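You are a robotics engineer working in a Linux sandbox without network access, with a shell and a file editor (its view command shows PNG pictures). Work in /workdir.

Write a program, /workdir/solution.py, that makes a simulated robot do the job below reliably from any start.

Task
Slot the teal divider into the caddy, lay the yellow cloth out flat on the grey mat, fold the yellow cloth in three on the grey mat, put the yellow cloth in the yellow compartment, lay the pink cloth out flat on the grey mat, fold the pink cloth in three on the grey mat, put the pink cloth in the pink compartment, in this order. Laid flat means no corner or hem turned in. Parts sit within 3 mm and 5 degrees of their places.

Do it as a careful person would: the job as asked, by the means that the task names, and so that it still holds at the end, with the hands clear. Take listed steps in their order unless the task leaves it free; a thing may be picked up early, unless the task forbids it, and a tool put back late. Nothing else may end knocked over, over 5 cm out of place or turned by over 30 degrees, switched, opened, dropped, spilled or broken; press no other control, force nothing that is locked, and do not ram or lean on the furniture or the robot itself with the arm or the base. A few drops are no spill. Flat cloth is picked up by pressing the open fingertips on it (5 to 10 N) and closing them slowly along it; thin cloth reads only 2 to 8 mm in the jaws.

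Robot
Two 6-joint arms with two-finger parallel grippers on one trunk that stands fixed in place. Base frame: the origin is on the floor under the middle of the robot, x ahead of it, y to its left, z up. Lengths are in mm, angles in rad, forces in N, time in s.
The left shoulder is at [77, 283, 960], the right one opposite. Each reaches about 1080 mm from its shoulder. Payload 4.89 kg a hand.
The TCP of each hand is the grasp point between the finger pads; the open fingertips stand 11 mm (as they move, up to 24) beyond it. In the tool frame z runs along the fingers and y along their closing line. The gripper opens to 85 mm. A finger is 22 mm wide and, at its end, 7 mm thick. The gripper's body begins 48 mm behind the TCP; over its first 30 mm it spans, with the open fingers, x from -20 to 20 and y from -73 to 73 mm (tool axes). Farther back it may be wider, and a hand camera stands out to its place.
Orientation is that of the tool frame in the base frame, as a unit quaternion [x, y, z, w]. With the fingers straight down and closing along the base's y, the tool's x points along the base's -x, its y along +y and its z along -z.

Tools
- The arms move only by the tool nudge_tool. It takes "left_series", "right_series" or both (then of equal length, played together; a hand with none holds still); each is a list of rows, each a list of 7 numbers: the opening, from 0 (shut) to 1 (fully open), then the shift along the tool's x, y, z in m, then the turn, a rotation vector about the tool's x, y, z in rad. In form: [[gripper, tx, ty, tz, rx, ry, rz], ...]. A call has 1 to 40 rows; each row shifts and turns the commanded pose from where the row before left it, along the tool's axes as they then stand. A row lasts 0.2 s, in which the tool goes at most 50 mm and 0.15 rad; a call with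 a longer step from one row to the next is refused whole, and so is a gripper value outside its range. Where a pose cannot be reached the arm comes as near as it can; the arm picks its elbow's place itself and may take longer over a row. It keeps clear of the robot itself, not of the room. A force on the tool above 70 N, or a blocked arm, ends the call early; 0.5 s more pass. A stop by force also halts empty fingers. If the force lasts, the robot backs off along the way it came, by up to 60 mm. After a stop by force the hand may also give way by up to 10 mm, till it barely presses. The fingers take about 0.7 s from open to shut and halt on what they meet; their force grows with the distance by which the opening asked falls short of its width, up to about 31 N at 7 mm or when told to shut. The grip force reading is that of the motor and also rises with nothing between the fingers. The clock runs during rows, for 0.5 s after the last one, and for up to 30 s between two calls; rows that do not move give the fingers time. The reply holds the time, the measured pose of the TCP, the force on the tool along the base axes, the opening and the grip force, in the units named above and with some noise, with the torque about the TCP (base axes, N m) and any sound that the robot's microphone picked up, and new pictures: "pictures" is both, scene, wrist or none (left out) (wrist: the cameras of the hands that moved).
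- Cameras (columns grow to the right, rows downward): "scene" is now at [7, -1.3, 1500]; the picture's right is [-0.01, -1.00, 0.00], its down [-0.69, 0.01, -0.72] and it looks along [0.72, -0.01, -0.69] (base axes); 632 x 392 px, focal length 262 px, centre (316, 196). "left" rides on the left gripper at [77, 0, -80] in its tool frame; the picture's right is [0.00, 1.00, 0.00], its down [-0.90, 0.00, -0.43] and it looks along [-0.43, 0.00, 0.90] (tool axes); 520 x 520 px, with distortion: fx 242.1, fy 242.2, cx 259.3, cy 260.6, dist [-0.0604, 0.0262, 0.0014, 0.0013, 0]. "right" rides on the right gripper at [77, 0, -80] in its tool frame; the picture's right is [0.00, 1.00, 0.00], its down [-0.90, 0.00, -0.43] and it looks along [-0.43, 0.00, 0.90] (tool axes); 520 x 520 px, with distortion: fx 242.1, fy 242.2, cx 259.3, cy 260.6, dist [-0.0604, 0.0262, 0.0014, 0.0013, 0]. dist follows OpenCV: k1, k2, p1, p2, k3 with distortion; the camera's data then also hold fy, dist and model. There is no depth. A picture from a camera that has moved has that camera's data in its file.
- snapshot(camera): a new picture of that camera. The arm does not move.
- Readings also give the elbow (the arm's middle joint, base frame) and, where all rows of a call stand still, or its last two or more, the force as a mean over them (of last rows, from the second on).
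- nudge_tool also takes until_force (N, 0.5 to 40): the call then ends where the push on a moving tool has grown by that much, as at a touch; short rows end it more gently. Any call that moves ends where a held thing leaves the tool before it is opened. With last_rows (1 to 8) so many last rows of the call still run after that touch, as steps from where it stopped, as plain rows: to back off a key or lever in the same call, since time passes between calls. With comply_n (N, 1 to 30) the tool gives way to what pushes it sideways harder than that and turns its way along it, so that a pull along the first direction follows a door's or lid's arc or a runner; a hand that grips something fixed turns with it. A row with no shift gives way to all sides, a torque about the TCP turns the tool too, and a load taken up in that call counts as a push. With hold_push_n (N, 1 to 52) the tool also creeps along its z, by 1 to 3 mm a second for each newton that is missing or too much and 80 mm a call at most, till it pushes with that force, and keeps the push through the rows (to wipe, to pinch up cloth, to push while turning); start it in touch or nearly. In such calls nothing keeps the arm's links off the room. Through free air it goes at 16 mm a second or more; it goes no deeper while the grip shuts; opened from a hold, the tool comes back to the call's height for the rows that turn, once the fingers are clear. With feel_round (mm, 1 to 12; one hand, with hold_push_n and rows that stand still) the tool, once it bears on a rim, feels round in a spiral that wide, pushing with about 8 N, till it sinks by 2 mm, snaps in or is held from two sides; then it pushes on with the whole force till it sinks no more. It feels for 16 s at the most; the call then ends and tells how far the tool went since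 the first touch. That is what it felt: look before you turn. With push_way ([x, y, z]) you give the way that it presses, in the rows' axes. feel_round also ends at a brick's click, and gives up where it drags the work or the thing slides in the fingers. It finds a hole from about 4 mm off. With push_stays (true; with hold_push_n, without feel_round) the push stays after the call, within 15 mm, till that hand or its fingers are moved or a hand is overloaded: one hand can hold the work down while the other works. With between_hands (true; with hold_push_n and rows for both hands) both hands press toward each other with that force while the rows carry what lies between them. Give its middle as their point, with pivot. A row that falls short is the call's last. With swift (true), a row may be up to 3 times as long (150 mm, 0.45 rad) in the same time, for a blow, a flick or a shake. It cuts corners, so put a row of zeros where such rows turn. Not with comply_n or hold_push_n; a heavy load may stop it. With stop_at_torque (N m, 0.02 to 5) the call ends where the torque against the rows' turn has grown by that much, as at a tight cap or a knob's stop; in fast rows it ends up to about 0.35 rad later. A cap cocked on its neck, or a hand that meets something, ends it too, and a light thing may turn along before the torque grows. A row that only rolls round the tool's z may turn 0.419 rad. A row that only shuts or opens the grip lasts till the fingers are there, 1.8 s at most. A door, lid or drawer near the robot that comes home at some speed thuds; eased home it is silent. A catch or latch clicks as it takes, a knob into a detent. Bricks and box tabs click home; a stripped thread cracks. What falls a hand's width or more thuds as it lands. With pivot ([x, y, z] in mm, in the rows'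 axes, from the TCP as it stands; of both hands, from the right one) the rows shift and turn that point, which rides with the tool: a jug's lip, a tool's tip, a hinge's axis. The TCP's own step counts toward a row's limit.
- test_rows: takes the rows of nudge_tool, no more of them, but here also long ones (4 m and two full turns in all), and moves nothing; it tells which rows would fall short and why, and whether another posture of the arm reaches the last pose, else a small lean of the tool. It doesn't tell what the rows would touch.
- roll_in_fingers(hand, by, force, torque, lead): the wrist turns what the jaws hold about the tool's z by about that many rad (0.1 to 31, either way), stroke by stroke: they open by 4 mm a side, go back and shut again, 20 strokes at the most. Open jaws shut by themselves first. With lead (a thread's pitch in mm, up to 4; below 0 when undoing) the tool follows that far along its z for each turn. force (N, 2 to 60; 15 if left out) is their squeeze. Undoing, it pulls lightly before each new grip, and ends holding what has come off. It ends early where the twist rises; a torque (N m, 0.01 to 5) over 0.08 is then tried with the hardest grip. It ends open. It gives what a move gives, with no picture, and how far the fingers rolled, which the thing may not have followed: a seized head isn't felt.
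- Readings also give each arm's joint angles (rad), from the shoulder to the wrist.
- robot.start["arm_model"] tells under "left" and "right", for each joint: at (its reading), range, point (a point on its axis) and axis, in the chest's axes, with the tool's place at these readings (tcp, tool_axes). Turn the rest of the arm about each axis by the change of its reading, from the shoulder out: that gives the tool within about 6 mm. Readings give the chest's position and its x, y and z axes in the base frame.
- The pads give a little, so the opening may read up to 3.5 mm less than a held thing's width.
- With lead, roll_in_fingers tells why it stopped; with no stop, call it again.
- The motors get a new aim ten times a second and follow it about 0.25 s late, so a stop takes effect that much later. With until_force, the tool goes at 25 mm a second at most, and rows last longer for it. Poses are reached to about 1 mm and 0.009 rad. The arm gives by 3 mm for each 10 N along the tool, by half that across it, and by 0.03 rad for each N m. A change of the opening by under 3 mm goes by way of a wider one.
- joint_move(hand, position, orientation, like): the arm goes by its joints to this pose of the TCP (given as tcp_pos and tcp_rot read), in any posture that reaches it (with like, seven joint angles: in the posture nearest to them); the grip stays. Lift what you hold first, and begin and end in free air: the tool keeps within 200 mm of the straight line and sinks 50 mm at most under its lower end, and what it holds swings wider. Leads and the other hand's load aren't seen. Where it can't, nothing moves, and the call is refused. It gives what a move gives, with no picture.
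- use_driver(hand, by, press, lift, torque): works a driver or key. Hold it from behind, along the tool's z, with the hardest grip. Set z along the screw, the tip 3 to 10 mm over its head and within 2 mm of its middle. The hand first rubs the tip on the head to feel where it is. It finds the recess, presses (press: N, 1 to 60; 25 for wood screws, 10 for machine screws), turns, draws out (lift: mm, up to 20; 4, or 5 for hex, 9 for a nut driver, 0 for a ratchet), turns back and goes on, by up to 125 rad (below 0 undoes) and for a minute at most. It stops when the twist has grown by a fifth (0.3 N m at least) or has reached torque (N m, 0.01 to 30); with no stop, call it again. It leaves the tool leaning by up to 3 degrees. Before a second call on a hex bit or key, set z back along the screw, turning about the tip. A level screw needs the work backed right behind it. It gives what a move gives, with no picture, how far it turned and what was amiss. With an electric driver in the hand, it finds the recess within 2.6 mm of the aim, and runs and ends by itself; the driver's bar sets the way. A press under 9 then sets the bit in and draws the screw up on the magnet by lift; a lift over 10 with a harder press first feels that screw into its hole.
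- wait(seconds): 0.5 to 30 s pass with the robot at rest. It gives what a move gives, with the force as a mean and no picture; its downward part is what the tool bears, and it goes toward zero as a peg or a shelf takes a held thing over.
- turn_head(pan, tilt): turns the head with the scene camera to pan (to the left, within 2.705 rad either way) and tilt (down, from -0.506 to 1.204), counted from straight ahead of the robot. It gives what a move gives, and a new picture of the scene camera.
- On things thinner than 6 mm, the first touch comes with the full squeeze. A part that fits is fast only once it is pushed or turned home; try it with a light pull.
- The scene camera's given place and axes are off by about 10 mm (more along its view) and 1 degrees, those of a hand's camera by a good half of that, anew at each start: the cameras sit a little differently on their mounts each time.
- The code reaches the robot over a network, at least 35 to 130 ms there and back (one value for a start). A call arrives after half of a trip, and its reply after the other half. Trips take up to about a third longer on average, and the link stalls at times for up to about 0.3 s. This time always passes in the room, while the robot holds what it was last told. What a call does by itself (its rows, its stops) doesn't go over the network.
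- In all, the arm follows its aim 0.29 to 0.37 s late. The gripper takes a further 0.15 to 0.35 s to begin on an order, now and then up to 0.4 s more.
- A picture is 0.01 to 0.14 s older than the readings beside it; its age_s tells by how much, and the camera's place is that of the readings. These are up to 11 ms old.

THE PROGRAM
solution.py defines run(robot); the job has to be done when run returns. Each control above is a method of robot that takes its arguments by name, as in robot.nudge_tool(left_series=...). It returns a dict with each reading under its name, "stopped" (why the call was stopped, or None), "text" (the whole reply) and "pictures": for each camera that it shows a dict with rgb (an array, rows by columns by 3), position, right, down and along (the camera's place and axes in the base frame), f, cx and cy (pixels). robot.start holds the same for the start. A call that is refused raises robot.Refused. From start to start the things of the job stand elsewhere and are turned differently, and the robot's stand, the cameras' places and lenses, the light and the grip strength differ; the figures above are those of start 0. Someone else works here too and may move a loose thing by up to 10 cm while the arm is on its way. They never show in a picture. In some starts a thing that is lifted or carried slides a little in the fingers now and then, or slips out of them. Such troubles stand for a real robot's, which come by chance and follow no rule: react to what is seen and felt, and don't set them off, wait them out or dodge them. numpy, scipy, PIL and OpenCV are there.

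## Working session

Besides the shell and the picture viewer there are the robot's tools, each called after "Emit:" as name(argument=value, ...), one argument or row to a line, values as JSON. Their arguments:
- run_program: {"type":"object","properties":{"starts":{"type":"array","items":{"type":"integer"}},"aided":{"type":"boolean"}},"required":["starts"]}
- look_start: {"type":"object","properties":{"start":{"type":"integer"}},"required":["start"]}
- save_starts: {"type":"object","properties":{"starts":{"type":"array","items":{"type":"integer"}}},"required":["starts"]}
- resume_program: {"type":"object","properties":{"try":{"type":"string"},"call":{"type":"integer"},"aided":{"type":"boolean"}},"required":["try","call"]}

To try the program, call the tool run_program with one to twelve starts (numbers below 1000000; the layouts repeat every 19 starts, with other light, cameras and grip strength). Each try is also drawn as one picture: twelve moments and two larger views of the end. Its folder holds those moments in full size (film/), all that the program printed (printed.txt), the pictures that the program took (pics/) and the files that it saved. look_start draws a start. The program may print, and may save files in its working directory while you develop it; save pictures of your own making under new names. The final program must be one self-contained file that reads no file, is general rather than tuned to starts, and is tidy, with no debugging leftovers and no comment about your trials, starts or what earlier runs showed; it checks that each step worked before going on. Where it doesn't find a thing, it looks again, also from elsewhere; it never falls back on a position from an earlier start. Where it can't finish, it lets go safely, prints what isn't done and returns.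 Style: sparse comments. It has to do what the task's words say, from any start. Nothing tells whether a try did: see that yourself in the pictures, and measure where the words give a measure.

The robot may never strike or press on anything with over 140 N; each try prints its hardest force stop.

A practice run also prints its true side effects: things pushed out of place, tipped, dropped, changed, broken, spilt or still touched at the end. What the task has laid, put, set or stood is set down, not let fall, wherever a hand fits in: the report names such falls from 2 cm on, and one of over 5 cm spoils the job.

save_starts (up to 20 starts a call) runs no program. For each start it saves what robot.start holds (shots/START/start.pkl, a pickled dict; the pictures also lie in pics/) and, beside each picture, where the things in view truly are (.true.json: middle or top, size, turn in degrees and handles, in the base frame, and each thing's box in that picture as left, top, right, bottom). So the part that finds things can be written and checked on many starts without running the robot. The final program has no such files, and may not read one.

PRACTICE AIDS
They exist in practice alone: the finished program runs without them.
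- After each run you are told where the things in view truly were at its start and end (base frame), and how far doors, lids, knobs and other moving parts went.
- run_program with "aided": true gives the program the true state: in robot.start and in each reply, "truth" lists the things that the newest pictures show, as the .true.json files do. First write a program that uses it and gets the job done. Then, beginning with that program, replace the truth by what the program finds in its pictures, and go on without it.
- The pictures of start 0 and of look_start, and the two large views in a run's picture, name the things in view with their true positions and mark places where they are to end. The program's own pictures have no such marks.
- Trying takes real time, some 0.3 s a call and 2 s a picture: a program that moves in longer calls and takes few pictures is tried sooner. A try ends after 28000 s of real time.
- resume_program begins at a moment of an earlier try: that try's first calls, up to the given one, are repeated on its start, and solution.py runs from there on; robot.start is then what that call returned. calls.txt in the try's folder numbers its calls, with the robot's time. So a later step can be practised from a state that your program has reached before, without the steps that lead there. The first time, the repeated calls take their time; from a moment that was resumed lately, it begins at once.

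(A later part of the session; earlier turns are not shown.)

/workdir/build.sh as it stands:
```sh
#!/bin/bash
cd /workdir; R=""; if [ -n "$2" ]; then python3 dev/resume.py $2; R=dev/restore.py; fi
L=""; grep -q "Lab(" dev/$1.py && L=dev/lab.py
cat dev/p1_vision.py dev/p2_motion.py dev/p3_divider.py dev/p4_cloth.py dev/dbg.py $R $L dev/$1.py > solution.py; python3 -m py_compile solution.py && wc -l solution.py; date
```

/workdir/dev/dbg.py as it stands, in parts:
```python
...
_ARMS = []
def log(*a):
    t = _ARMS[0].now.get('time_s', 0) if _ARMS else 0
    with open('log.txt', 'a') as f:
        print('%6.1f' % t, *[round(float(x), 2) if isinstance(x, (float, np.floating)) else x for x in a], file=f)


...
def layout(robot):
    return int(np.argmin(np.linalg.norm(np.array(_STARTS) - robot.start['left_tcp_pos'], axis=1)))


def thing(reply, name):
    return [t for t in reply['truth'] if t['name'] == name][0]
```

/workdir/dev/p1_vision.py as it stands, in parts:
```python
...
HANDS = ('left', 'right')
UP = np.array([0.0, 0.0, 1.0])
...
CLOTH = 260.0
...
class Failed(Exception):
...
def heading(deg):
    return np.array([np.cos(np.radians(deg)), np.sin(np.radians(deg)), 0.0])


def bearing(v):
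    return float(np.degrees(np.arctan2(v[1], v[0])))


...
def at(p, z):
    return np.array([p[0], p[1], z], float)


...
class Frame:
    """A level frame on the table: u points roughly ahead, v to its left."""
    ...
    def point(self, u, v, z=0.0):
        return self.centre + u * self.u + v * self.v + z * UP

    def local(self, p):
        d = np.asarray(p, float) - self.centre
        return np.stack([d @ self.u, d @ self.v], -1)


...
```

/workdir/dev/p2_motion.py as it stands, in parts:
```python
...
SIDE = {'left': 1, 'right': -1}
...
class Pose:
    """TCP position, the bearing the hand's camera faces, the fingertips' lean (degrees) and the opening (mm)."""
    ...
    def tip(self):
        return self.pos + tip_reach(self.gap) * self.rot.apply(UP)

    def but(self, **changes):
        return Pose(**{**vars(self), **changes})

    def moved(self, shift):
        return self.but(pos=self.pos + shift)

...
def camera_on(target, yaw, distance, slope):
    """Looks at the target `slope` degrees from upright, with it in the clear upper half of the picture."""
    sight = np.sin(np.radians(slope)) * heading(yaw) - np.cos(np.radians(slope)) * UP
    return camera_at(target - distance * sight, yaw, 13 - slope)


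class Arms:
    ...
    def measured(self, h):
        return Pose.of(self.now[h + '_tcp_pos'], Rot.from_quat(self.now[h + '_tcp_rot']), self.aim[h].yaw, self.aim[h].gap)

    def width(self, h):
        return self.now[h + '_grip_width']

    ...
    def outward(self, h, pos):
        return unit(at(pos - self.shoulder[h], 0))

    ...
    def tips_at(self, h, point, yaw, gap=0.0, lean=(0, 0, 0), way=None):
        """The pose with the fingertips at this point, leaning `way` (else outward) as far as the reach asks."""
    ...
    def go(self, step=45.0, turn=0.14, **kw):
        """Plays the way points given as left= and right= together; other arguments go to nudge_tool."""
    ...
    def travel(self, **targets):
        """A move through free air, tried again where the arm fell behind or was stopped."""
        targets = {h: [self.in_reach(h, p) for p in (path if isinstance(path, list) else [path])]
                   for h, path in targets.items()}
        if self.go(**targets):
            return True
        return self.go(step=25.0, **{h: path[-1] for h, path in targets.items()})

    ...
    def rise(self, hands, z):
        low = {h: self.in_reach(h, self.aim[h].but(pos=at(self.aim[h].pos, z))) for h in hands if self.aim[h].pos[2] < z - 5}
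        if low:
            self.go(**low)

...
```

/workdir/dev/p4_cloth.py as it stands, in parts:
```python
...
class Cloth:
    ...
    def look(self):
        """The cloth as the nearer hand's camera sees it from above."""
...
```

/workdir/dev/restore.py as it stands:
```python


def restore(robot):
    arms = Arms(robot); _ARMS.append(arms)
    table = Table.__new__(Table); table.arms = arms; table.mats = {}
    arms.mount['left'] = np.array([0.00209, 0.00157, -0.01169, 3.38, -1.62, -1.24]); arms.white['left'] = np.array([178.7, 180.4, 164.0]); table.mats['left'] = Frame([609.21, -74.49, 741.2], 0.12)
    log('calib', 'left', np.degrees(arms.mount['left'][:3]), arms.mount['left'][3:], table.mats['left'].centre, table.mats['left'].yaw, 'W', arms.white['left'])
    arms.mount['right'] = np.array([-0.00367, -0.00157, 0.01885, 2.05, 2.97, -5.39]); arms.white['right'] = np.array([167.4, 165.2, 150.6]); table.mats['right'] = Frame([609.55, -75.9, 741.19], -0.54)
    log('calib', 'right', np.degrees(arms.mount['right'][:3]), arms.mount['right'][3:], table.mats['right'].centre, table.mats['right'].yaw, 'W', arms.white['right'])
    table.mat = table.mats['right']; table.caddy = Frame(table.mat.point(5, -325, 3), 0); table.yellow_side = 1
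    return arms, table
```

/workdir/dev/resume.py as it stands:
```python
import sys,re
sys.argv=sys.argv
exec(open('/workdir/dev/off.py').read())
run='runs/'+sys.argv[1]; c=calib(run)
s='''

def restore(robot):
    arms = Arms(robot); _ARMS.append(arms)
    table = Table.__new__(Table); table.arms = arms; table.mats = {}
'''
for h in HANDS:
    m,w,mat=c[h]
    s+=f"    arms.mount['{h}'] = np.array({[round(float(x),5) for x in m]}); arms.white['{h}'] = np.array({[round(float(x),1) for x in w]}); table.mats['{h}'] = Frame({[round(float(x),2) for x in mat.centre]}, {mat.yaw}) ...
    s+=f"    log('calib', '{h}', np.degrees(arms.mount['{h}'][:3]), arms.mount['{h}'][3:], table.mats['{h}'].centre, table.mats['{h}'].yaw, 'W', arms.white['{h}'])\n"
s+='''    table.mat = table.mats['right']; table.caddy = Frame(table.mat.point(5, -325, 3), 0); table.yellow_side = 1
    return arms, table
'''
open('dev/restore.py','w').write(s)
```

View /workdir/v/a.png

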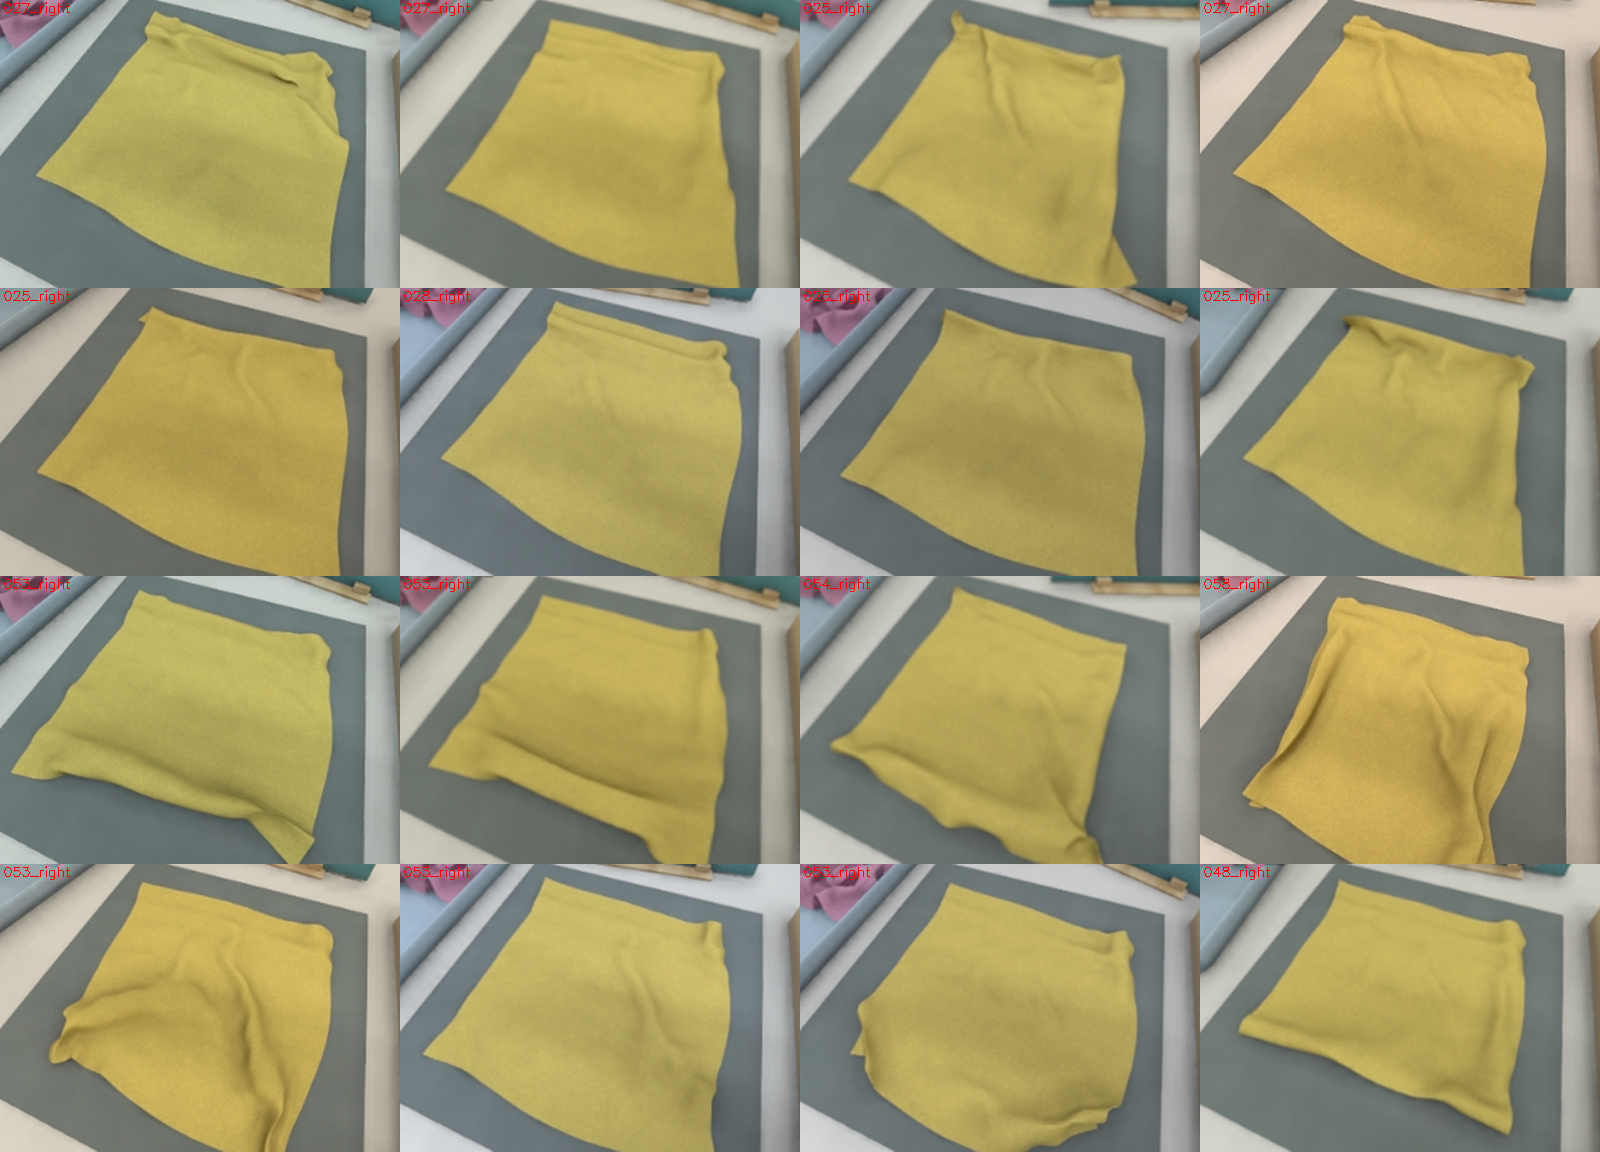

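```bash
cd /workdir && grep -n "stopped" runs/017_start8/log.txt | cut -c1-250; grep -n pressed runs/017_start8/log.txt | cut -c1-250; cat runs/017_start8/printed.txt;  sed -n 1,8p runs/017_start8/calls.txt; grep -h pressed runs/017_start{1,4,11}/log.txt | sed 's/array//g' | cut -c1-200
```

```text
5:  20.4    stopped: stopped in row 8 (left hand): the force on the tool changed by as much as was asked; the commanded pose now lies on the row's line, as far along as the tool got
9:  42.9    stopped: stopped in row 1 (right hand): the held thing left the tool; the commanded pose is now the measured one
12:  50.4    stopped: stopped in row 10 (right hand): the force on the tool passed its limit at 70 N (the readings are from after the stop); the commanded pose is now the measured one
3:   8.0 pressed [('left', array([ 0.4,  0.3, -0.8]), array([-0.01,  0.07,  7.43])), ('right', array([ 1. ,  0.5, -0.5]), array([-0.39, -0.39,  7.46]))]
8:  38.9 pressed [('left', array([ 0.2, -0.3, -0.7]), array([-1.52,  1.05,  8.31])), ('right', array([-0.3, -0.7, -0.7]), array([-1.39, -0.79,  8.26]))]
11:  47.1 pressed [('right', array([-1.1,  5. , -0.8]), array([-1.58, -0.54,  7.66]))]
1 3.9 s nudge_tool
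2 5.2 s nudge_tool
3 8.0 s nudge_tool
4 10.7 s nudge_tool
5 11.7 s nudge_tool
6 11.8 s snapshot
7 11.9 s snapshot
8 14.4 s nudge_tool
   7.5 pressed [('left', ([ 0.2, -0.2, -0.6]), ([-0.72,  0.45,  7.63])), ('right', ([ 0.7,  0.3, -0.5]), ([ 0.26, -0.79,  7.23]))]
  41.8 pressed [('left', ([-0.5, -0.1, -0.7]), ([-1.46,  0.92,  7.75])), ('right', ([ 0. , -0.2, -0.6]), ([-1.2 , -0.49,  8.03]))]
   7.5 pressed [('left', ([ 0.4,  0.7, -0.8]), ([0.14, 0.11, 7.65])), ('right', ([-0. ,  0.1, -0.6]), ([-0.25, -0.42,  8.01]))]
  44.6 pressed [('left', ([-0.1, -2. , -0.8]), ([-1.78,  1.26,  7.94])), ('right', ([-0. , -0. , -0.8]), ([-1.41, -0.62,  7.64]))]
   7.7 pressed [('left', ([ 0.9,  0.5, -0.8]), ([-0.6 ,  0.17,  7.69])), ('right', ([ 1.2,  0.3, -0.4]), ([ 0.25, -0.02,  7.44]))]
  43.7 pressed [('left', ([-0. , -0.6, -0.8]), ([-1.15,  0.47,  7.81])), ('right', ([ 0.7,  0.3, -0.5]), ([-1.59, -0.81,  7.66]))]
```

```bash
cd /workdir && cat > dev/lab.py <<'EOF'

class Lab:
    def __init__(self, robot):
        self.robot = robot
        self.arms = Arms(robot); _ARMS.append(self.arms)
        self.mat = Frame(thing(robot.start, 'grey mat')['top'], 0)

    def corners(self, name, reply):
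        t = thing(reply, name + ' cloth')
        c = np.array(t['corners']); d = c - c.mean(0)
        k = {(e, s): c[np.argmax(d[:, 0] / np.ptp(d[:, 0]) * e + d[:, 1] / np.ptp(d[:, 1]) * s)] for e in (-1, 1) for s in (-1, 1)}
        n = np.linalg.norm
        log('TRUTH', self.mat.local(c).astype(int).tolist(), 'z', [int(p[2] - 743) for p in c], 'top', t['top_z'] - 743,
            'sides', n(c - np.roll(c, 1, 0), axis=1).round())
        return k

    def shots(self):
        for h in HANDS: self.arms.look(h)

    def survey(self, name, centre=None):
        arms, mat = self.arms, self.mat
        centre = mat.centre if centre is None else centre
        arms.rise(HANDS, mat.z + 110)
        arms.travel(left=Pose(mat.point(0, 330, 260)))if centre is not mat.centre else None
        arms.travel(left=Pose(mat.point(0, 330, 260)), right=camera_on(centre, 35, 330, 32))
        self.reply = self.robot.snapshot(camera='right')
        return self.corners(name, self.reply)

    def pose(self, h, point, gap=0, lean=np.zeros(3)):
        way = heading(self.yaw[h]); way = way * np.sign(way @ self.arms.outward(h, point))
        return self.arms.tips_at(h, point, self.yaw[h], gap, lean, way=way if self.keep_level else None)

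    def grab(self, pts, gap, force=9, roll=0):
        arms = self.arms
        self.keep_level = True
        out = self.out
        poses = {h: self.pose(h, pts[h], gap, -roll * out[h]) for h in HANDS}
        arms.travel(**{h: [p.moved(100 * UP), p.moved(40 * UP)] for h, p in poses.items()})
        arms.go(**{h: p.moved(4 * UP) for h, p in poses.items()}, step=12)
        todo = list(HANDS)
        for attempt in range(3):
            arms.go(**{h: [arms.aim[h]] * 10 for h in todo}, hold_push_n=force)
            z = [(arms.measured(h).tip[2] - self.mat.z).round(1) for h in todo]
            gaps = [*np.arange(gap - 4, 0, -4), 0, 0, 0]
            arms.go(**{h: [arms.aim[h].but(gap=g).moved(-out[h] * (gap - g) / 2 + 0.01 * i * UP) for i, g in enumerate(gaps)] for h in todo}, hold_push_n=force)
            arms.go(**{h: arms.aim[h].moved(10 * UP) for h in todo}, step=10)
            log('pinched', [(h, float(k), arms.width(h)) for h, k in zip(todo, z)])
            todo = [h for h in todo if arms.width(h) < 1]
            if not todo: break
            arms.go(**{h: [poses[h].moved(12 * UP - 6 * out[h])] * 3 + [poses[h].moved(3 * UP - 6 * out[h])] for h in todo})
        else:
            raise Failed('pinch')
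        self.span = np.linalg.norm(arms.aim['left'].tip - arms.aim['right'].tip)
        self.edge = Frame(at((arms.aim['left'].tip + arms.aim['right'].tip) / 2, self.mat.z), bearing(arms.aim['left'].tip - arms.aim['right'].tip) - 90)

    def take(self, a, b, end, mode, gap, flap, aside, z, **kw):
        self.mode, self.end, self.gap, self.flap, self.aside = mode, end, gap, flap, aside
        edge = Frame(at((a + b) / 2, self.mat.z), bearing(a - b) - 90)
        turn = {'across': 90, 'along': 0, 'diag': 45}[mode]
        self.turn = {h: -SIDE[h] * (turn if mode != 'diag' else 45 * end) for h in HANDS}
        self.yaw = {h: edge.yaw + self.turn[h] for h in HANDS}
        self.o = {h: np.array([end * np.sin(np.radians(turn)), SIDE[h] * np.cos(np.radians(turn))]) for h in HANDS}
        self.out = out = {h: self.o[h][0] * edge.u + self.o[h][1] * edge.v for h in HANDS}
        side = {h: {'across': SIDE[h] * edge.v, 'along': end * edge.u, 'diag': 0 * UP}[mode] for h in HANDS}
        self.grab({h: at(c - out[h] * (flap + gap / 2) - side[h] * aside, z) for h, c in zip(HANDS, (a, b))}, gap, **kw)
        self.inset = {'across': flap + gap / 2, 'along': aside, 'diag': (flap + gap / 2) * 0.7}[mode]

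    def both(self, frame, path, **kw):
        self.yaw = {h: frame.yaw + self.turn[h] for h in HANDS}
        self.keep_level = False
        full = [tuple(p) + (0, 0)[len(p) - 2:] for p in path]
        return self.arms.go(**{h: [self.pose(h, frame.point(u * self.end, SIDE[h] * (self.span / 2 + dv), z), 0, lean * self.end * frame.u)
                                   for u, z, dv, lean in full] for h in HANDS}, **kw)

    def press_open(self, out, gap, more):
        arms = self.arms
        arms.go(**{h: [arms.aim[h]] * 6 for h in HANDS}, hold_push_n=5)
        log('down', [float(round(arms.measured(h).tip[2] - self.mat.z, 1)) for h in HANDS])
        arms.go(**{h: [arms.aim[h].but(gap=g).moved(out[h] * g * 0.5 + more * g / gap + 0.01 * i * UP) for i, g in enumerate([*range(5, gap + 1, 5), gap, gap])] for h in HANDS}, hold_push_n=5)
        arms.rise(HANDS, self.mat.z + 55)

    def lay(self, style, stretch, lean=0):
        arms, mat, end = self.arms, self.mat, self.end
        hang = CLOTH - self.inset - self.gap / 2
        self.both(self.edge, [(-10, 50), (-90, hang + 45)], step=35)
        self.both(mat, [(-165, hang + 45)], step=40)
        if stretch:
            self.span = 250
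            self.both(mat, [(-165, hang + 45)], step=4, until_force=1.5)
            self.span = np.linalg.norm(arms.aim['left'].tip - arms.aim['right'].tip) - 4
        log('span', self.span)
        ou, ov = abs(self.o['left'])
        last = CLOTH / 2 - self.inset - ou * self.gap / 2 - 8 * ou
        top = self.flap + 6
        self.both(mat, [(-165, hang + 10), (-120, hang - 30, 0, lean / 2), (-10, hang / 2, 0, lean), (last - 20, top + 12, 0, lean), (last + 8 * ou, top, 0, lean)], step=30)
        if style == 'R1':
            self.both(mat, [(last - 14 * ou, 12, -12 * ov, lean), (last, 5, -2 * ov)], step=8)
        if style == 'R3':
            self.both(mat, [(last + 4, 9, 0, lean), (last, 6)], step=8)
        self.press_open({h: self.o[h][0] * mat.u + self.o[h][1] * mat.v for h in HANDS}, 40, 8 * end * mat.u)

    def fold(self, k, end, mode, gap, flap, aside, lean, depth, base):
        arms = self.arms
        a, b = k[end, 1], k[end, -1]
        frame = Frame(at((a + b) / 2, self.mat.z), self.yaw0)
        self.take(a, b, end, mode, gap, flap, aside, 744)
        ou, ov = abs(self.o['left'])
        s = self.inset + ou * gap / 2
        r = depth - s
        z = base + 3 + 0.12 * lean
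        self.both(frame, [(-s - 6, 22), (-depth + 0.5 * r, 0.75 * r), (-depth, 0.88 * r, 0, lean / 3), (-depth - 0.55 * r, 0.7 * r, 0, lean * 0.8), (-depth - r + 8, z + 12, 0, lean), (-depth - r + 4, z + 3, 0, lean)], step=12)
        self.shots()
        fwd = -end * frame.u
        arms.go(**{h: [arms.aim[h].but(gap=g).moved(UP * g / 2 * np.sin(np.radians(lean)) * ou) for g in (10, 20, 28, 28, 28)] for h in HANDS})
        self.shots()
        arms.go(**{h: [arms.aim[h].moved(fwd * 0.7 * lean + UP * (25 - 0.4 * lean)), arms.aim[h].moved(fwd * lean + 60 * UP)] for h in HANDS}, step=10)

    def fold_under(self, k, end, depth, base):
        arms = self.arms
        a, b = k[end, 1], k[end, -1]
        frame = Frame(at((a + b) / 2, self.mat.z), self.yaw0)
        self.take(a, b, end, 'across', 32, depth - 16, 22, 744)
        r = depth - 16
        self.both(frame, [(-depth - 25, 25), (-2 * depth + 25, r - 5), (-2 * depth - 8, r + 8), (-2 * depth + 10, r + 4), (-2 * depth + 0.7 * r, 0.7 * r, 0, -20), (-2 * depth + r - 2, base + 10, 0, -45)], step=12)
        self.shots()
        arms.go(**{h: [arms.aim[h].but(gap=g).moved(UP * g / 3) for g in (10, 20, 20, 20)] for h in HANDS})
        self.shots()
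        fwd = end * frame.u
        arms.go(**{h: [arms.aim[h].moved(fwd * 35 + UP * 5), arms.aim[h].moved(fwd * 50 + 60 * UP)] for h in HANDS}, step=10)

    def store(self, a, b, target, gap, flap, force, roll):
        arms, mat = self.arms, self.mat
        self.take(a, b, 1, 'along', gap, flap, 0, 746, force=force, roll=roll)
        self.shots()
        self.both(self.edge, [(0, 90)], step=20)
        arms.look('scene')
        for t in np.linspace(0.25, 1, 4):
            f = Frame(at(self.edge.centre + t * (target - self.edge.centre), mat.z), self.edge.yaw + t * (90 - self.edge.yaw))
            log('carry', self.both(f, [(0, 90)], step=30), [(arms.width(h), arms.aim[h].lean.round()) for h in HANDS])
        arms.look('scene')
        log('lower', self.both(f, [(0, 30), (0, 16, -8), (0, 12, -2)], step=12, until_force=4))
        self.shots()
        self.press_open({h: SIDE[h] * f.v for h in HANDS}, 25, 0 * UP)
EOF
cat > dev/e13.py <<'EOF'

def run(robot):
    lab = Lab(robot)
    D, A = ('diag', 32, 35, 0, 'R1', 0), ('across', 32, 20, 24, 'R3', 45)
    F1, F2, F3, F4, F5, F6 = ('across', 30, 4, 28, 0), ('across', 30, 4, 28, 50), ('diag', 32, 16, 0, 0), ('diag', 32, 16, 0, 50), ('along', 32, 6, 12, 50), None
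    C1, C2, C3 = (40, 12, 9, 0), (38, -4, 9, 7), (60, 10, 13, 0)
    V = {1: (D, 25, 0, F1, C1), 4: (D, 32, 0, F2, C2), 5: (D, 25, 25, F3, C3), 6: (A, 25, 0, F4, C1),
         8: (A, 20, 0, F5, C2), 11: (A, 25, 25, F6, C3), 14: (D, 20, 0, F2, C3), 16: (A, 32, 0, F6, C2)}
    first, flap, lean, fold, carry = V[layout(robot)]
    log('VARIANT', V[layout(robot)])
    k = lab.corners('yellow', robot.start)
    lab.take(k[1, 1], k[1, -1], 1, *first[:4], 746)
    lab.lay(first[4], True, first[5])
    k = lab.survey('yellow')
    lab.take(k[-1, 1], k[-1, -1], -1, 'diag', 32, flap, 0, 744)
    lab.lay('R1', False, lean)
    k = lab.survey('yellow')
    lab.yaw0 = bearing(k[1, 1] + k[-1, 1] - k[1, -1] - k[-1, -1]) - 90
    f = Frame(np.mean(list(k.values()), 0), lab.yaw0)
    for end, depth, base in ((-1, 84, 2), (1, 86, 4)):
        if fold: lab.fold(k, end, *fold, depth, base)
        else: lab.fold_under(k, end, depth, base)
        lab.survey('yellow')
    centre = np.array(thing(lab.reply, 'yellow cloth')['centre'])
    f = Frame(f.point(f.local(centre)[0], 0), f.yaw)
    lab.store(f.point(0, 130), f.point(0, -130), lab.mat.point(5, -390), *carry)
    lab.survey('yellow', lab.mat.point(5, -390))
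EOF
./build.sh e13
```

```text
1207 solution.py
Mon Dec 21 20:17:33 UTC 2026
```

Emit:
run_program(
  starts=[1,4,5,6,8,11,14,16],
  aided=true,
)

```text
start 1: the program ran to its end; ended at 171 s after 101 calls; force stops 1, the hardest at 78 N; side effects: none; picture: runs/018_start1/film.png
truly, at the start (base frame, mm): caddy divider middle [904.0, -158.0, 768.0], turned -101.0 degrees; yellow cloth middle [596.0, 238.0, 756.0]; grey mat top [660.0, -75.0, 742.0], turned -90.0 degrees; yellow compartment top [665.0, -335.0, 745.0], turned -90.0 degrees; pink cloth middle [769.0, 218.0, 757.0]; pink compartment top [665.0, -465.0, 745.0], turned -90.0 degrees; cloth caddy middle [665.0, -400.0, 760.0], turned -90.0 degrees; wash tub middle [685.0, 230.0, 757.0], turned -97.0 degrees; tin middle [615.0, 420.0, 749.0], turned -78.0 degrees; ring cutter middle [715.0, 420.0, 750.0], turned -90.0 degrees; pink box right front ear middle [589.0, 518.0, 741.0], turned to -0.0 degrees (shut 90.0, open 0.0); pink box right side middle [691.0, 518.0, 741.0], turned to 0.0 degrees (shut 90.0, open 0.0); pink box right back ear middle [793.0, 518.0, 741.0], turned to 0.0 degrees (shut 90.0, open 0.0)
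truly, at the end (base frame, mm): caddy divider middle [904.0, -158.0, 768.0], turned -101.0 degrees; yellow cloth middle [634.0, -459.0, 754.0]; grey mat top [660.0, -75.0, 742.0], turned -90.0 degrees; yellow compartment top [665.0, -335.0, 745.0], turned -90.0 degrees; pink cloth middle [767.0, 218.0, 757.0]; pink compartment top [665.0, -465.0, 745.0], turned -90.0 degrees; cloth caddy middle [665.0, -400.0, 760.0], turned -90.0 degrees; wash tub middle [685.0, 230.0, 757.0], turned -97.0 degrees; tin middle [615.0, 420.0, 749.0], turned -78.0 degrees; ring cutter middle [715.0, 420.0, 750.0], turned -90.0 degrees; folded teal t-shirt middle [596.0, -806.0, 770.0], turned -89.0 degrees; pink box right side middle [691.0, 518.0, 741.0], turned to 0.0 degrees (shut 90.0, open 0.0); pink box right front ear middle [589.0, 518.0, 741.0], turned to -0.0 degrees (shut 90.0, open 0.0); folded teal t-shirt middle [593.0, -815.0, 750.0], turned -91.0 degrees; pink box right back ear middle [793.0, 518.0, 741.0], turned to 0.0 degrees (shut 90.0, open 0.0); purple t-shirt middle [818.0, -828.0, 760.0]
truly, parts that move: pink box right front ear turns from 90 (shut) to 0 (open) degrees: -0 at the start, -0 to -0 on the way, -0 at the end; pink box right side turns from 90 (shut) to 0 (open) degrees: 0 at the start, 0 to 0 on the way, 0 at the end; pink box right back ear turns from 90 (shut) to 0 (open) degrees: 0 at the start, 0 to 0 on the way, 0 at the end; pink box right lid wing turns from 90 (shut) to 0 (open) degrees: 0 at the start, 0 to 0 on the way, 0 at the end; pink box front wall turns from 90 (shut) to 0 (open) degrees: -0 at the start, -0 to -0 on the way, -0 at the end; pink box wall top turns from 90 (shut) to 0 (open) degrees: -0 at the start, -0 to -0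 on the way, -0 at the end; pink box inner wall turns from 90 (shut) to 0 (open) degrees: -0 at the start, -0 to -0 on the way, -0 at the end

start 4: the program ran to its end; ended at 147 s after 86 calls; force stops 0; side effects: none; picture: runs/018_start4/film.png
truly, at the start (base frame, mm): caddy divider middle [845.0, -176.0, 768.0], turned -98.0 degrees; yellow cloth middle [555.0, 252.0, 756.0]; grey mat top [610.0, -75.0, 742.0], turned -90.0 degrees; yellow compartment top [615.0, -335.0, 745.0], turned -90.0 degrees; pink cloth middle [729.0, 261.0, 757.0]; pink compartment top [615.0, -465.0, 745.0], turned -90.0 degrees; wash tub middle [644.0, 258.0, 757.0], turned -88.0 degrees; ring cutter middle [665.0, 420.0, 750.0], turned -90.0 degrees; tin middle [565.0, 420.0, 749.0], turned -78.0 degrees; pink box right side middle [641.0, 518.0, 741.0], turned to 0.0 degrees (shut 90.0, open 0.0); pink box right back ear middle [743.0, 518.0, 741.0], turned to 0.0 degrees (shut 90.0, open 0.0); cloth caddy middle [615.0, -400.0, 760.0], turned -90.0 degrees; pink box right front ear middle [539.0, 518.0, 741.0], turned to -0.0 degrees (shut 90.0, open 0.0); pink box right lid wing middle [843.0, 529.0, 741.0], turned to 0.0 degrees (shut 90.0, open 0.0); divider rest middle [845.0, -176.0, 749.0], turned -98.0 degrees; pink box middle [641.0, 630.0, 741.0], turned -90.0 degrees
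truly, at the end (base frame, mm): caddy divider middle [845.0, -176.0, 768.0], turned -98.0 degrees; yellow cloth middle [605.0, -412.0, 752.0]; grey mat top [610.0, -75.0, 742.0], turned -90.0 degrees; yellow compartment top [610.0, -336.0, 745.0], turned -90.0 degrees; pink cloth middle [727.0, 260.0, 757.0]; pink compartment top [609.0, -466.0, 745.0], turned -90.0 degrees; cloth caddy middle [609.0, -401.0, 760.0], turned -90.0 degrees; wash tub middle [644.0, 258.0, 757.0], turned -88.0 degrees; tin middle [565.0, 420.0, 749.0], turned -78.0 degrees; ring cutter middle [665.0, 420.0, 750.0], turned -90.0 degrees; folded teal t-shirt middle [546.0, -806.0, 770.0], turned -89.0 degrees; pink box right side middle [641.0, 518.0, 741.0], turned to 0.0 degrees (shut 90.0, open 0.0); folded teal t-shirt middle [543.0, -815.0, 750.0], turned -91.0 degrees; pink box right front ear middle [539.0, 518.0, 741.0], turned to -0.0 degrees (shut 90.0, open 0.0); pink box right back ear middle [743.0, 518.0, 741.0], turned to 0.0 degrees (shut 90.0, open 0.0); purple t-shirt middle [768.0, -828.0, 760.0]
truly, parts that move: pink box right side turns from 90 (shut) to 0 (open) degrees: 0 at the start, 0 to 0 on the way, 0 at the end; pink box right back ear turns from 90 (shut) to 0 (open) degrees: 0 at the start, 0 to 0 on the way, 0 at the end; pink box right front ear turns from 90 (shut) to 0 (open) degrees: -0 at the start, -0 to -0 on the way, -0 at the end; pink box right lid wing turns from 90 (shut) to 0 (open) degrees: 0 at the start, 0 to 0 on the way, 0 at the end; pink box front wall turns from 90 (shut) to 0 (open) degrees: -0 at the start, -0 to -0 on the way, -0 at the end; pink box wall top turns from 90 (shut) to 0 (open) degrees: -0 at the start, -0 to -0 on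 the way, -0 at the end; pink box inner wall turns from 90 (shut) to 0 (open) degrees: -0 at the start, -0 to -0 on the way, -0 at the end

start 5: the program crashed; ended at 115 s after 60 calls; force stops 0; side effects: polish yellow is still touched; picture: runs/018_start5/film.png
truly, at the start (base frame, mm): caddy divider middle [898.0, -115.0, 768.0], turned -71.0 degrees; yellow cloth middle [608.0, 331.0, 756.0]; grey mat top [660.0, 25.0, 742.0], turned -90.0 degrees; yellow compartment top [665.0, -235.0, 745.0], turned -90.0 degrees; pink cloth middle [781.0, 349.0, 757.0]; pink compartment top [665.0, -365.0, 745.0], turned -90.0 degrees; cloth caddy middle [665.0, -300.0, 760.0], turned -90.0 degrees; wash tub middle [696.0, 342.0, 757.0], turned -85.0 degrees; tin middle [615.0, 520.0, 749.0], turned -78.0 degrees; divider rest middle [898.0, -115.0, 749.0], turned -71.0 degrees
truly, at the end (base frame, mm): caddy divider middle [898.0, -115.0, 768.0], turned -71.0 degrees; yellow cloth middle [685.0, 30.0, 749.0]; grey mat top [660.0, 25.0, 742.0], turned -90.0 degrees; yellow compartment top [665.0, -235.0, 745.0], turned -90.0 degrees; pink cloth middle [779.0, 349.0, 757.0]; divider rest middle [898.0, -115.0, 749.0], turned -71.0 degrees; wash tub middle [696.0, 342.0, 757.0], turned -85.0 degrees; cloth caddy middle [665.0, -300.0, 760.0], turned -90.0 degrees
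truly, parts that move: pink box right side turns from 90 (shut) to 0 (open) degrees: 0 at the start, 0 to 0 on the way, 0 at the end; pink box right front ear turns from 90 (shut) to 0 (open) degrees: -0 at the start, -0 to -0 on the way, -0 at the end; pink box right back ear turns from 90 (shut) to 0 (open) degrees: 0 at the start, 0 to 0 on the way, 0 at the end; pink box right lid wing turns from 90 (shut) to 0 (open) degrees: 0 at the start, 0 to 0 on the way, 0 at the end; pink box front wall turns from 90 (shut) to 0 (open) degrees: -0 at the start, -0 to -0 on the way, -0 at the end; pink box wall top turns from 90 (shut) to 0 (open) degrees: -0 at the start, -0 to -0 on the way, -0 at the end
Traceback (most recent call last):
  File "solution.py", line 1201, in run
    if fold: lab.fold(k, end, *fold, depth, base)
             ~~~~~~~~^^^^^^^^^^^^^^^^^^^^^^^^^^^^
  File "solution.py", line 1143, in fold
    self.take(a, b, end, mode, gap, flap, aside, 744)
    ~~~~~~~~~^^^^^^^^^^^^^^^^^^^^^^^^^^^^^^^^^^^^^^^^
  File "solution.py", line 1102, in take
    self.grab({h: at(c - out[h] * (flap + gap / 2) - side[h] * aside, z) for h, c in zip(HANDS, (a, b))}, gap, **kw)
    ~~~~~~~~~^^^^^^^^^^^^^^^^^^^^^^^^^^^^^^^^^^^^^^^^^^^^^^^^^^^^^^^^^^^^^^^^^^^^^^^^^^^^^^^^^^^^^^^^^^^^^^^^^^^^^^^
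  File "solution.py", line 1089, in grab
    raise Failed('pinch')
<run_path>.Failed: pinch

start 6: the program ran to its end; ended at 157 s after 91 calls; force stops 0; side effects: none; picture: runs/018_start6/film.png
truly, at the start (base frame, mm): caddy divider middle [908.0, -57.0, 768.0], turned -78.0 degrees; yellow cloth middle [661.0, 314.0, 756.0]; grey mat top [660.0, -25.0, 742.0], turned -90.0 degrees; yellow compartment top [665.0, -285.0, 745.0], turned -90.0 degrees; pink cloth middle [831.0, 275.0, 757.0]; pink compartment top [665.0, -415.0, 745.0], turned -90.0 degrees; tin middle [615.0, 470.0, 749.0], turned -78.0 degrees; wash tub middle [748.0, 296.0, 757.0], turned -104.0 degrees; ring cutter middle [715.0, 470.0, 750.0], turned -90.0 degrees; cloth caddy middle [665.0, -350.0, 760.0], turned -90.0 degrees; pink box right side middle [691.0, 568.0, 741.0], turned to 0.0 degrees (shut 90.0, open 0.0); pink box right front ear middle [589.0, 568.0, 741.0], turned to -0.0 degrees (shut 90.0, open 0.0); pink box right back ear middle [793.0, 568.0, 741.0], turned to 0.0 degrees (shut 90.0, open 0.0)
truly, at the end (base frame, mm): caddy divider middle [908.0, -57.0, 768.0], turned -78.0 degrees; yellow cloth middle [683.0, -312.0, 754.0]; grey mat top [660.0, -25.0, 742.0], turned -90.0 degrees; yellow compartment top [665.0, -285.0, 745.0], turned -90.0 degrees; pink cloth middle [829.0, 275.0, 757.0]; pink compartment top [665.0, -415.0, 745.0], turned -90.0 degrees; cloth caddy middle [665.0, -350.0, 760.0], turned -90.0 degrees; wash tub middle [748.0, 296.0, 757.0], turned -104.0 degrees; tin middle [615.0, 470.0, 749.0], turned -78.0 degrees; ring cutter middle [715.0, 470.0, 750.0], turned -90.0 degrees; folded teal t-shirt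 middle [596.0, -756.0, 770.0], turned -89.0 degrees; pink box right side middle [691.0, 568.0, 741.0], turned to 0.0 degrees (shut 90.0, open 0.0); folded teal t-shirt middle [593.0, -765.0, 750.0], turned -91.0 degrees; pink box right front ear middle [589.0, 568.0, 741.0], turned to -0.0 degrees (shut 90.0, open 0.0); pink box right back ear middle [793.0, 568.0, 741.0], turned to 0.0 degrees (shut 90.0, open 0.0); purple t-shirt middle [818.0, -778.0, 760.0]
truly, parts that move: pink box right side turns from 90 (shut) to 0 (open) degrees: 0 at the start, 0 to 0 on the way, 0 at the end; pink box right front ear turns from 90 (shut) to 0 (open) degrees: -0 at the start, -0 to -0 on the way, -0 at the end; pink box right back ear turns from 90 (shut) to 0 (open) degrees: 0 at the start, 0 to 0 on the way, 0 at the end; pink box right lid wing turns from 90 (shut) to 0 (open) degrees: 0 at the start, 0 to 0 on the way, 0 at the end; pink box back wall turns from 90 (shut) to 0 (open) degrees: -0 at the start, -0 to -0 on the way, -0 at the end; pink box front wall turns from 90 (shut) to 0 (open) degrees: -0 at the start, -0 to -0 on the way, -0 at the end; pink box wall top turns from 90 (shut) to 0 (open) degrees: -0 at the start, -0 to -0 on the way, -0 at the end; pink box inner wall turns from 90 (shut) to 0 (open) degrees: -0 at the start, -0 to -0 on the way, -0 at the end

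start 8: the program ran to its end; ended at 162 s after 89 calls; force stops 0; side effects: none; picture: runs/018_start8/film.png
truly, at the start (base frame, mm): caddy divider middle [850.0, -88.0, 768.0], turned -95.0 degrees; yellow cloth middle [639.0, 259.0, 756.0]; grey mat top [610.0, -75.0, 742.0], turned -90.0 degrees; yellow compartment top [615.0, -335.0, 745.0], turned -90.0 degrees; pink cloth middle [810.0, 223.0, 757.0]; pink compartment top [615.0, -465.0, 745.0], turned -90.0 degrees; wash tub middle [726.0, 243.0, 757.0], turned -103.0 degrees; cloth caddy middle [615.0, -400.0, 760.0], turned -90.0 degrees; ring cutter middle [665.0, 420.0, 750.0], turned -90.0 degrees; tin middle [565.0, 420.0, 749.0], turned -78.0 degrees; pink box right side middle [641.0, 518.0, 741.0], turned to 0.0 degrees (shut 90.0, open 0.0); pink box right back ear middle [743.0, 518.0, 741.0], turned to 0.0 degrees (shut 90.0, open 0.0); pink box right front ear middle [539.0, 518.0, 741.0], turned to -0.0 degrees (shut 90.0, open 0.0)
truly, at the end (base frame, mm): caddy divider middle [850.0, -88.0, 768.0], turned -95.0 degrees; yellow cloth middle [621.0, -446.0, 753.0]; grey mat top [610.0, -75.0, 742.0], turned -90.0 degrees; yellow compartment top [615.0, -335.0, 745.0], turned -90.0 degrees; pink cloth middle [807.0, 223.0, 757.0]; pink compartment top [615.0, -465.0, 745.0], turned -90.0 degrees; cloth caddy middle [615.0, -400.0, 760.0], turned -90.0 degrees; wash tub middle [726.0, 243.0, 757.0], turned -103.0 degrees; tin middle [565.0, 420.0, 749.0], turned -78.0 degrees; ring cutter middle [665.0, 420.0, 750.0], turned -90.0 degrees; folded teal t-shirt middle [546.0, -806.0, 770.0], turned -89.0 degrees; pink box right side middle [641.0, 518.0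, 741.0], turned to 0.0 degrees (shut 90.0, open 0.0); folded teal t-shirt middle [543.0, -815.0, 750.0], turned -91.0 degrees; pink box right front ear middle [539.0, 518.0, 741.0], turned to -0.0 degrees (shut 90.0, open 0.0); pink box right back ear middle [743.0, 518.0, 741.0], turned to 0.0 degrees (shut 90.0, open 0.0); purple t-shirt middle [768.0, -828.0, 760.0]
truly, parts that move: pink box right side turns from 90 (shut) to 0 (open) degrees: 0 at the start, 0 to 0 on the way, 0 at the end; pink box right back ear turns from 90 (shut) to 0 (open) degrees: 0 at the start, 0 to 0 on the way, 0 at the end; pink box right front ear turns from 90 (shut) to 0 (open) degrees: -0 at the start, -0 to -0 on the way, -0 at the end; pink box right lid wing turns from 90 (shut) to 0 (open) degrees: 0 at the start, 0 to 0 on the way, 0 at the end; pink box back wall turns from 90 (shut) to 0 (open) degrees: -0 at the start, -0 to -0 on the way, -0 at the end; pink box front wall turns from 90 (shut) to 0 (open) degrees: -0 at the start, -0 to -0 on the way, -0 at the end; pink box wall top turns from 90 (shut) to 0 (open) degrees: -0 at the start, -0 to -0 on the way, -0 at the end

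start 11: the program ran to its end; ended at 154 s after 84 calls; force stops 0; side effects: none; picture: runs/018_start11/film.png
truly, at the start (base frame, mm): caddy divider middle [878.0, 23.0, 768.0], turned -84.0 degrees; yellow cloth middle [614.0, 315.0, 756.0]; grey mat top [660.0, 25.0, 742.0], turned -90.0 degrees; yellow compartment top [665.0, -235.0, 745.0], turned -90.0 degrees; pink cloth middle [789.0, 315.0, 757.0]; pink compartment top [665.0, -365.0, 745.0], turned -90.0 degrees; wash tub middle [703.0, 317.0, 757.0], turned -91.0 degrees; cloth caddy middle [665.0, -300.0, 760.0], turned -90.0 degrees; tin middle [615.0, 520.0, 749.0], turned -78.0 degrees; ring cutter middle [715.0, 520.0, 750.0], turned -90.0 degrees; pink box right side middle [691.0, 618.0, 741.0], turned to 0.0 degrees (shut 90.0, open 0.0); pink box right front ear middle [589.0, 618.0, 741.0], turned to -0.0 degrees (shut 90.0, open 0.0); pink box right back ear middle [793.0, 618.0, 741.0], turned to 0.0 degrees (shut 90.0, open 0.0)
truly, at the end (base frame, mm): caddy divider middle [878.0, 23.0, 768.0], turned -84.0 degrees; yellow cloth middle [679.0, -269.0, 759.0]; grey mat top [660.0, 25.0, 742.0], turned -90.0 degrees; yellow compartment top [665.0, -235.0, 745.0], turned -90.0 degrees; pink cloth middle [787.0, 314.0, 757.0]; pink compartment top [665.0, -365.0, 745.0], turned -90.0 degrees; cloth caddy middle [665.0, -300.0, 760.0], turned -90.0 degrees; wash tub middle [703.0, 317.0, 757.0], turned -91.0 degrees; tin middle [615.0, 520.0, 749.0], turned -78.0 degrees; ring cutter middle [715.0, 520.0, 750.0], turned -90.0 degrees; folded teal t-shirt middle [596.0, -706.0, 770.0], turned -89.0 degrees; pink box right side middle [691.0, 618.0, 741.0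], turned to 0.0 degrees (shut 90.0, open 0.0); folded teal t-shirt middle [593.0, -715.0, 750.0], turned -91.0 degrees; pink box right front ear middle [589.0, 618.0, 741.0], turned to -0.0 degrees (shut 90.0, open 0.0); pink box right back ear middle [793.0, 618.0, 741.0], turned to 0.0 degrees (shut 90.0, open 0.0); purple t-shirt middle [818.0, -728.0, 760.0]
truly, parts that move: pink box right side turns from 90 (shut) to 0 (open) degrees: 0 at the start, 0 to 0 on the way, 0 at the end; pink box right front ear turns from 90 (shut) to 0 (open) degrees: -0 at the start, -0 to -0 on the way, -0 at the end; pink box right back ear turns from 90 (shut) to 0 (open) degrees: 0 at the start, 0 to 0 on the way, 0 at the end; pink box right lid wing turns from 90 (shut) to 0 (open) degrees: 0 at the start, 0 to 0 on the way, 0 at the end; pink box front wall turns from 90 (shut) to 0 (open) degrees: -0 at the start, -0 to -0 on the way, -0 at the end; pink box wall top turns from 90 (shut) to 0 (open) degrees: -0 at the start, -0 to -0 on the way, -0 at the end; pink box inner wall turns from 90 (shut) to 0 (open) degrees: -0 at the start, -0 to -0 on the way, -0 at the end

start 14: the program ran to its end; ended at 152 s after 85 calls; force stops 0; side effects: none; picture: runs/018_start14/film.png
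truly, at the start (base frame, mm): caddy divider middle [961.0, -185.0, 768.0], turned -109.0 degrees; yellow cloth middle [633.0, 209.0, 756.0]; grey mat top [710.0, -75.0, 742.0], turned -90.0 degrees; yellow compartment top [715.0, -335.0, 745.0], turned -90.0 degrees; pink cloth middle [807.0, 207.0, 757.0]; pink compartment top [715.0, -465.0, 745.0], turned -90.0 degrees; cloth caddy middle [715.0, -400.0, 760.0], turned -90.0 degrees; wash tub middle [722.0, 210.0, 757.0], turned -91.0 degrees; tin middle [665.0, 420.0, 749.0], turned -78.0 degrees; ring cutter middle [765.0, 420.0, 750.0], turned -90.0 degrees; pink box right front ear middle [639.0, 518.0, 741.0], turned to -0.0 degrees (shut 90.0, open 0.0); pink box right side middle [741.0, 518.0, 741.0], turned to 0.0 degrees (shut 90.0, open 0.0); divider rest middle [961.0, -185.0, 749.0], turned -109.0 degrees
truly, at the end (base frame, mm): caddy divider middle [961.0, -185.0, 768.0], turned -109.0 degrees; yellow cloth middle [727.0, -473.0, 758.0]; grey mat top [710.0, -75.0, 742.0], turned -90.0 degrees; yellow compartment top [715.0, -335.0, 745.0], turned -90.0 degrees; pink cloth middle [805.0, 207.0, 757.0]; pink compartment top [715.0, -465.0, 745.0], turned -90.0 degrees; cloth caddy middle [715.0, -400.0, 760.0], turned -90.0 degrees; wash tub middle [722.0, 210.0, 757.0], turned -91.0 degrees; tin middle [665.0, 420.0, 749.0], turned -78.0 degrees; ring cutter middle [765.0, 420.0, 750.0], turned -90.0 degrees; folded teal t-shirt middle [646.0, -806.0, 770.0], turned -89.0 degrees; pink box right side middle [741.0, 518.0, 741.0], turned to 0.0 degrees (shut 90.0, open 0.0); folded teal t-shirt middle [643.0, -815.0, 750.0], turned -91.0 degrees; pink box right front ear middle [639.0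, 518.0, 741.0], turned to -0.0 degrees (shut 90.0, open 0.0); pink box right back ear middle [843.0, 518.0, 741.0], turned to 0.0 degrees (shut 90.0, open 0.0); purple t-shirt middle [868.0, -828.0, 760.0]
truly, parts that move: pink box right front ear turns from 90 (shut) to 0 (open) degrees: -0 at the start, -0 to -0 on the way, -0 at the end; pink box right side turns from 90 (shut) to 0 (open) degrees: 0 at the start, 0 to 0 on the way, 0 at the end; pink box right back ear turns from 90 (shut) to 0 (open) degrees: 0 at the start, 0 to 0 on the way, 0 at the end; pink box front wall turns from 90 (shut) to 0 (open) degrees: -0 at the start, -0 to -0 on the way, -0 at the end; pink box right lid wing turns from 90 (shut) to 0 (open) degrees: 0 at the start, 0 to 0 on the way, 0 at the end; pink box wall top turns from 90 (shut) to 0 (open) degrees: -0 at the start, -0 to -0 on the way, -0 at the end; pink box inner wall turns from 90 (shut) to 0 (open) degrees: -0 at the start, -0 to -0 on the way, -0 at the end

start 16: the program ran to its end; ended at 161 s after 89 calls; force stops 0; side effects: none; picture: runs/018_start16/film.png
truly, at the start (base frame, mm): caddy divider middle [843.0, -91.0, 768.0], turned -87.0 degrees; yellow cloth middle [616.0, 233.0, 756.0]; grey mat top [610.0, -75.0, 742.0], turned -90.0 degrees; yellow compartment top [615.0, -335.0, 745.0], turned -90.0 degrees; pink cloth middle [788.0, 262.0, 757.0]; pink compartment top [615.0, -465.0, 745.0], turned -90.0 degrees; wash tub middle [704.0, 250.0, 757.0], turned -81.0 degrees; cloth caddy middle [615.0, -400.0, 760.0], turned -90.0 degrees; ring cutter middle [665.0, 420.0, 750.0], turned -90.0 degrees; divider rest middle [843.0, -91.0, 749.0], turned -87.0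 degrees; tin middle [565.0, 420.0, 749.0], turned -78.0 degrees; pink box right side middle [641.0, 518.0, 741.0], turned to 0.0 degrees (shut 90.0, open 0.0); pink box right back ear middle [743.0, 518.0, 741.0], turned to 0.0 degrees (shut 90.0, open 0.0); pink box right front ear middle [539.0, 518.0, 741.0], turned to -0.0 degrees (shut 90.0, open 0.0); pink box right lid wing middle [843.0, 529.0, 741.0], turned to 0.0 degrees (shut 90.0, open 0.0)
truly, at the end (base frame, mm): caddy divider middle [843.0, -91.0, 768.0], turned -87.0 degrees; yellow cloth middle [616.0, -449.0, 755.0]; grey mat top [610.0, -75.0, 742.0], turned -90.0 degrees; yellow compartment top [613.0, -336.0, 745.0], turned -90.0 degrees; pink cloth middle [786.0, 261.0, 757.0]; pink compartment top [612.0, -466.0, 745.0], turned -90.0 degrees; cloth caddy middle [612.0, -401.0, 760.0], turned -90.0 degrees; wash tub middle [704.0, 250.0, 757.0], turned -81.0 degrees; tin middle [565.0, 420.0, 749.0], turned -78.0 degrees; ring cutter middle [665.0, 420.0, 750.0], turned -90.0 degrees; folded teal t-shirt middle [546.0, -806.0, 770.0], turned -89.0 degrees; pink box right side middle [641.0, 518.0, 741.0], turned to 0.0 degrees (shut 90.0, open 0.0); pink box right front ear middle [539.0, 518.0, 741.0], turned to -0.0 degrees (shut 90.0, open 0.0); folded teal t-shirt middle [543.0, -815.0, 750.0], turned -91.0 degrees; pink box right back ear middle [743.0, 518.0, 741.0], turned to 0.0 degrees (shut 90.0, open 0.0); purple t-shirt middle [768.0, -828.0, 760.0]
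truly, parts that move: pink box right side turns from 90 (shut) to 0 (open) degrees: 0 at the start, 0 to 0 on the way, 0 at the end; pink box right back ear turns from 90 (shut) to 0 (open) degrees: 0 at the start, 0 to 0 on the way, 0 at the end; pink box right front ear turns from 90 (shut) to 0 (open) degrees: -0 at the start, -0 to -0 on the way, -0 at the end; pink box right lid wing turns from 90 (shut) to 0 (open) degrees: 0 at the start, 0 to 0 on the way, 0 at the end; pink box back wall turns from 90 (shut) to 0 (open) degrees: -0 at the start, -0 to -0 on the way, -0 at the end; pink box front wall turns from 90 (shut) to 0 (open) degrees: -0 at the start, -0 to -0 on the way, -0 at the end; pink box wall top turns from 90 (shut) to 0 (open) degrees: -0 at the start, -0 to -0 on the way, -0 at the end; pink box inner wall turns from 90 (shut) to 0 (open) degrees: -0 at the start, -0 to -0 on the way, -0 at the end
```

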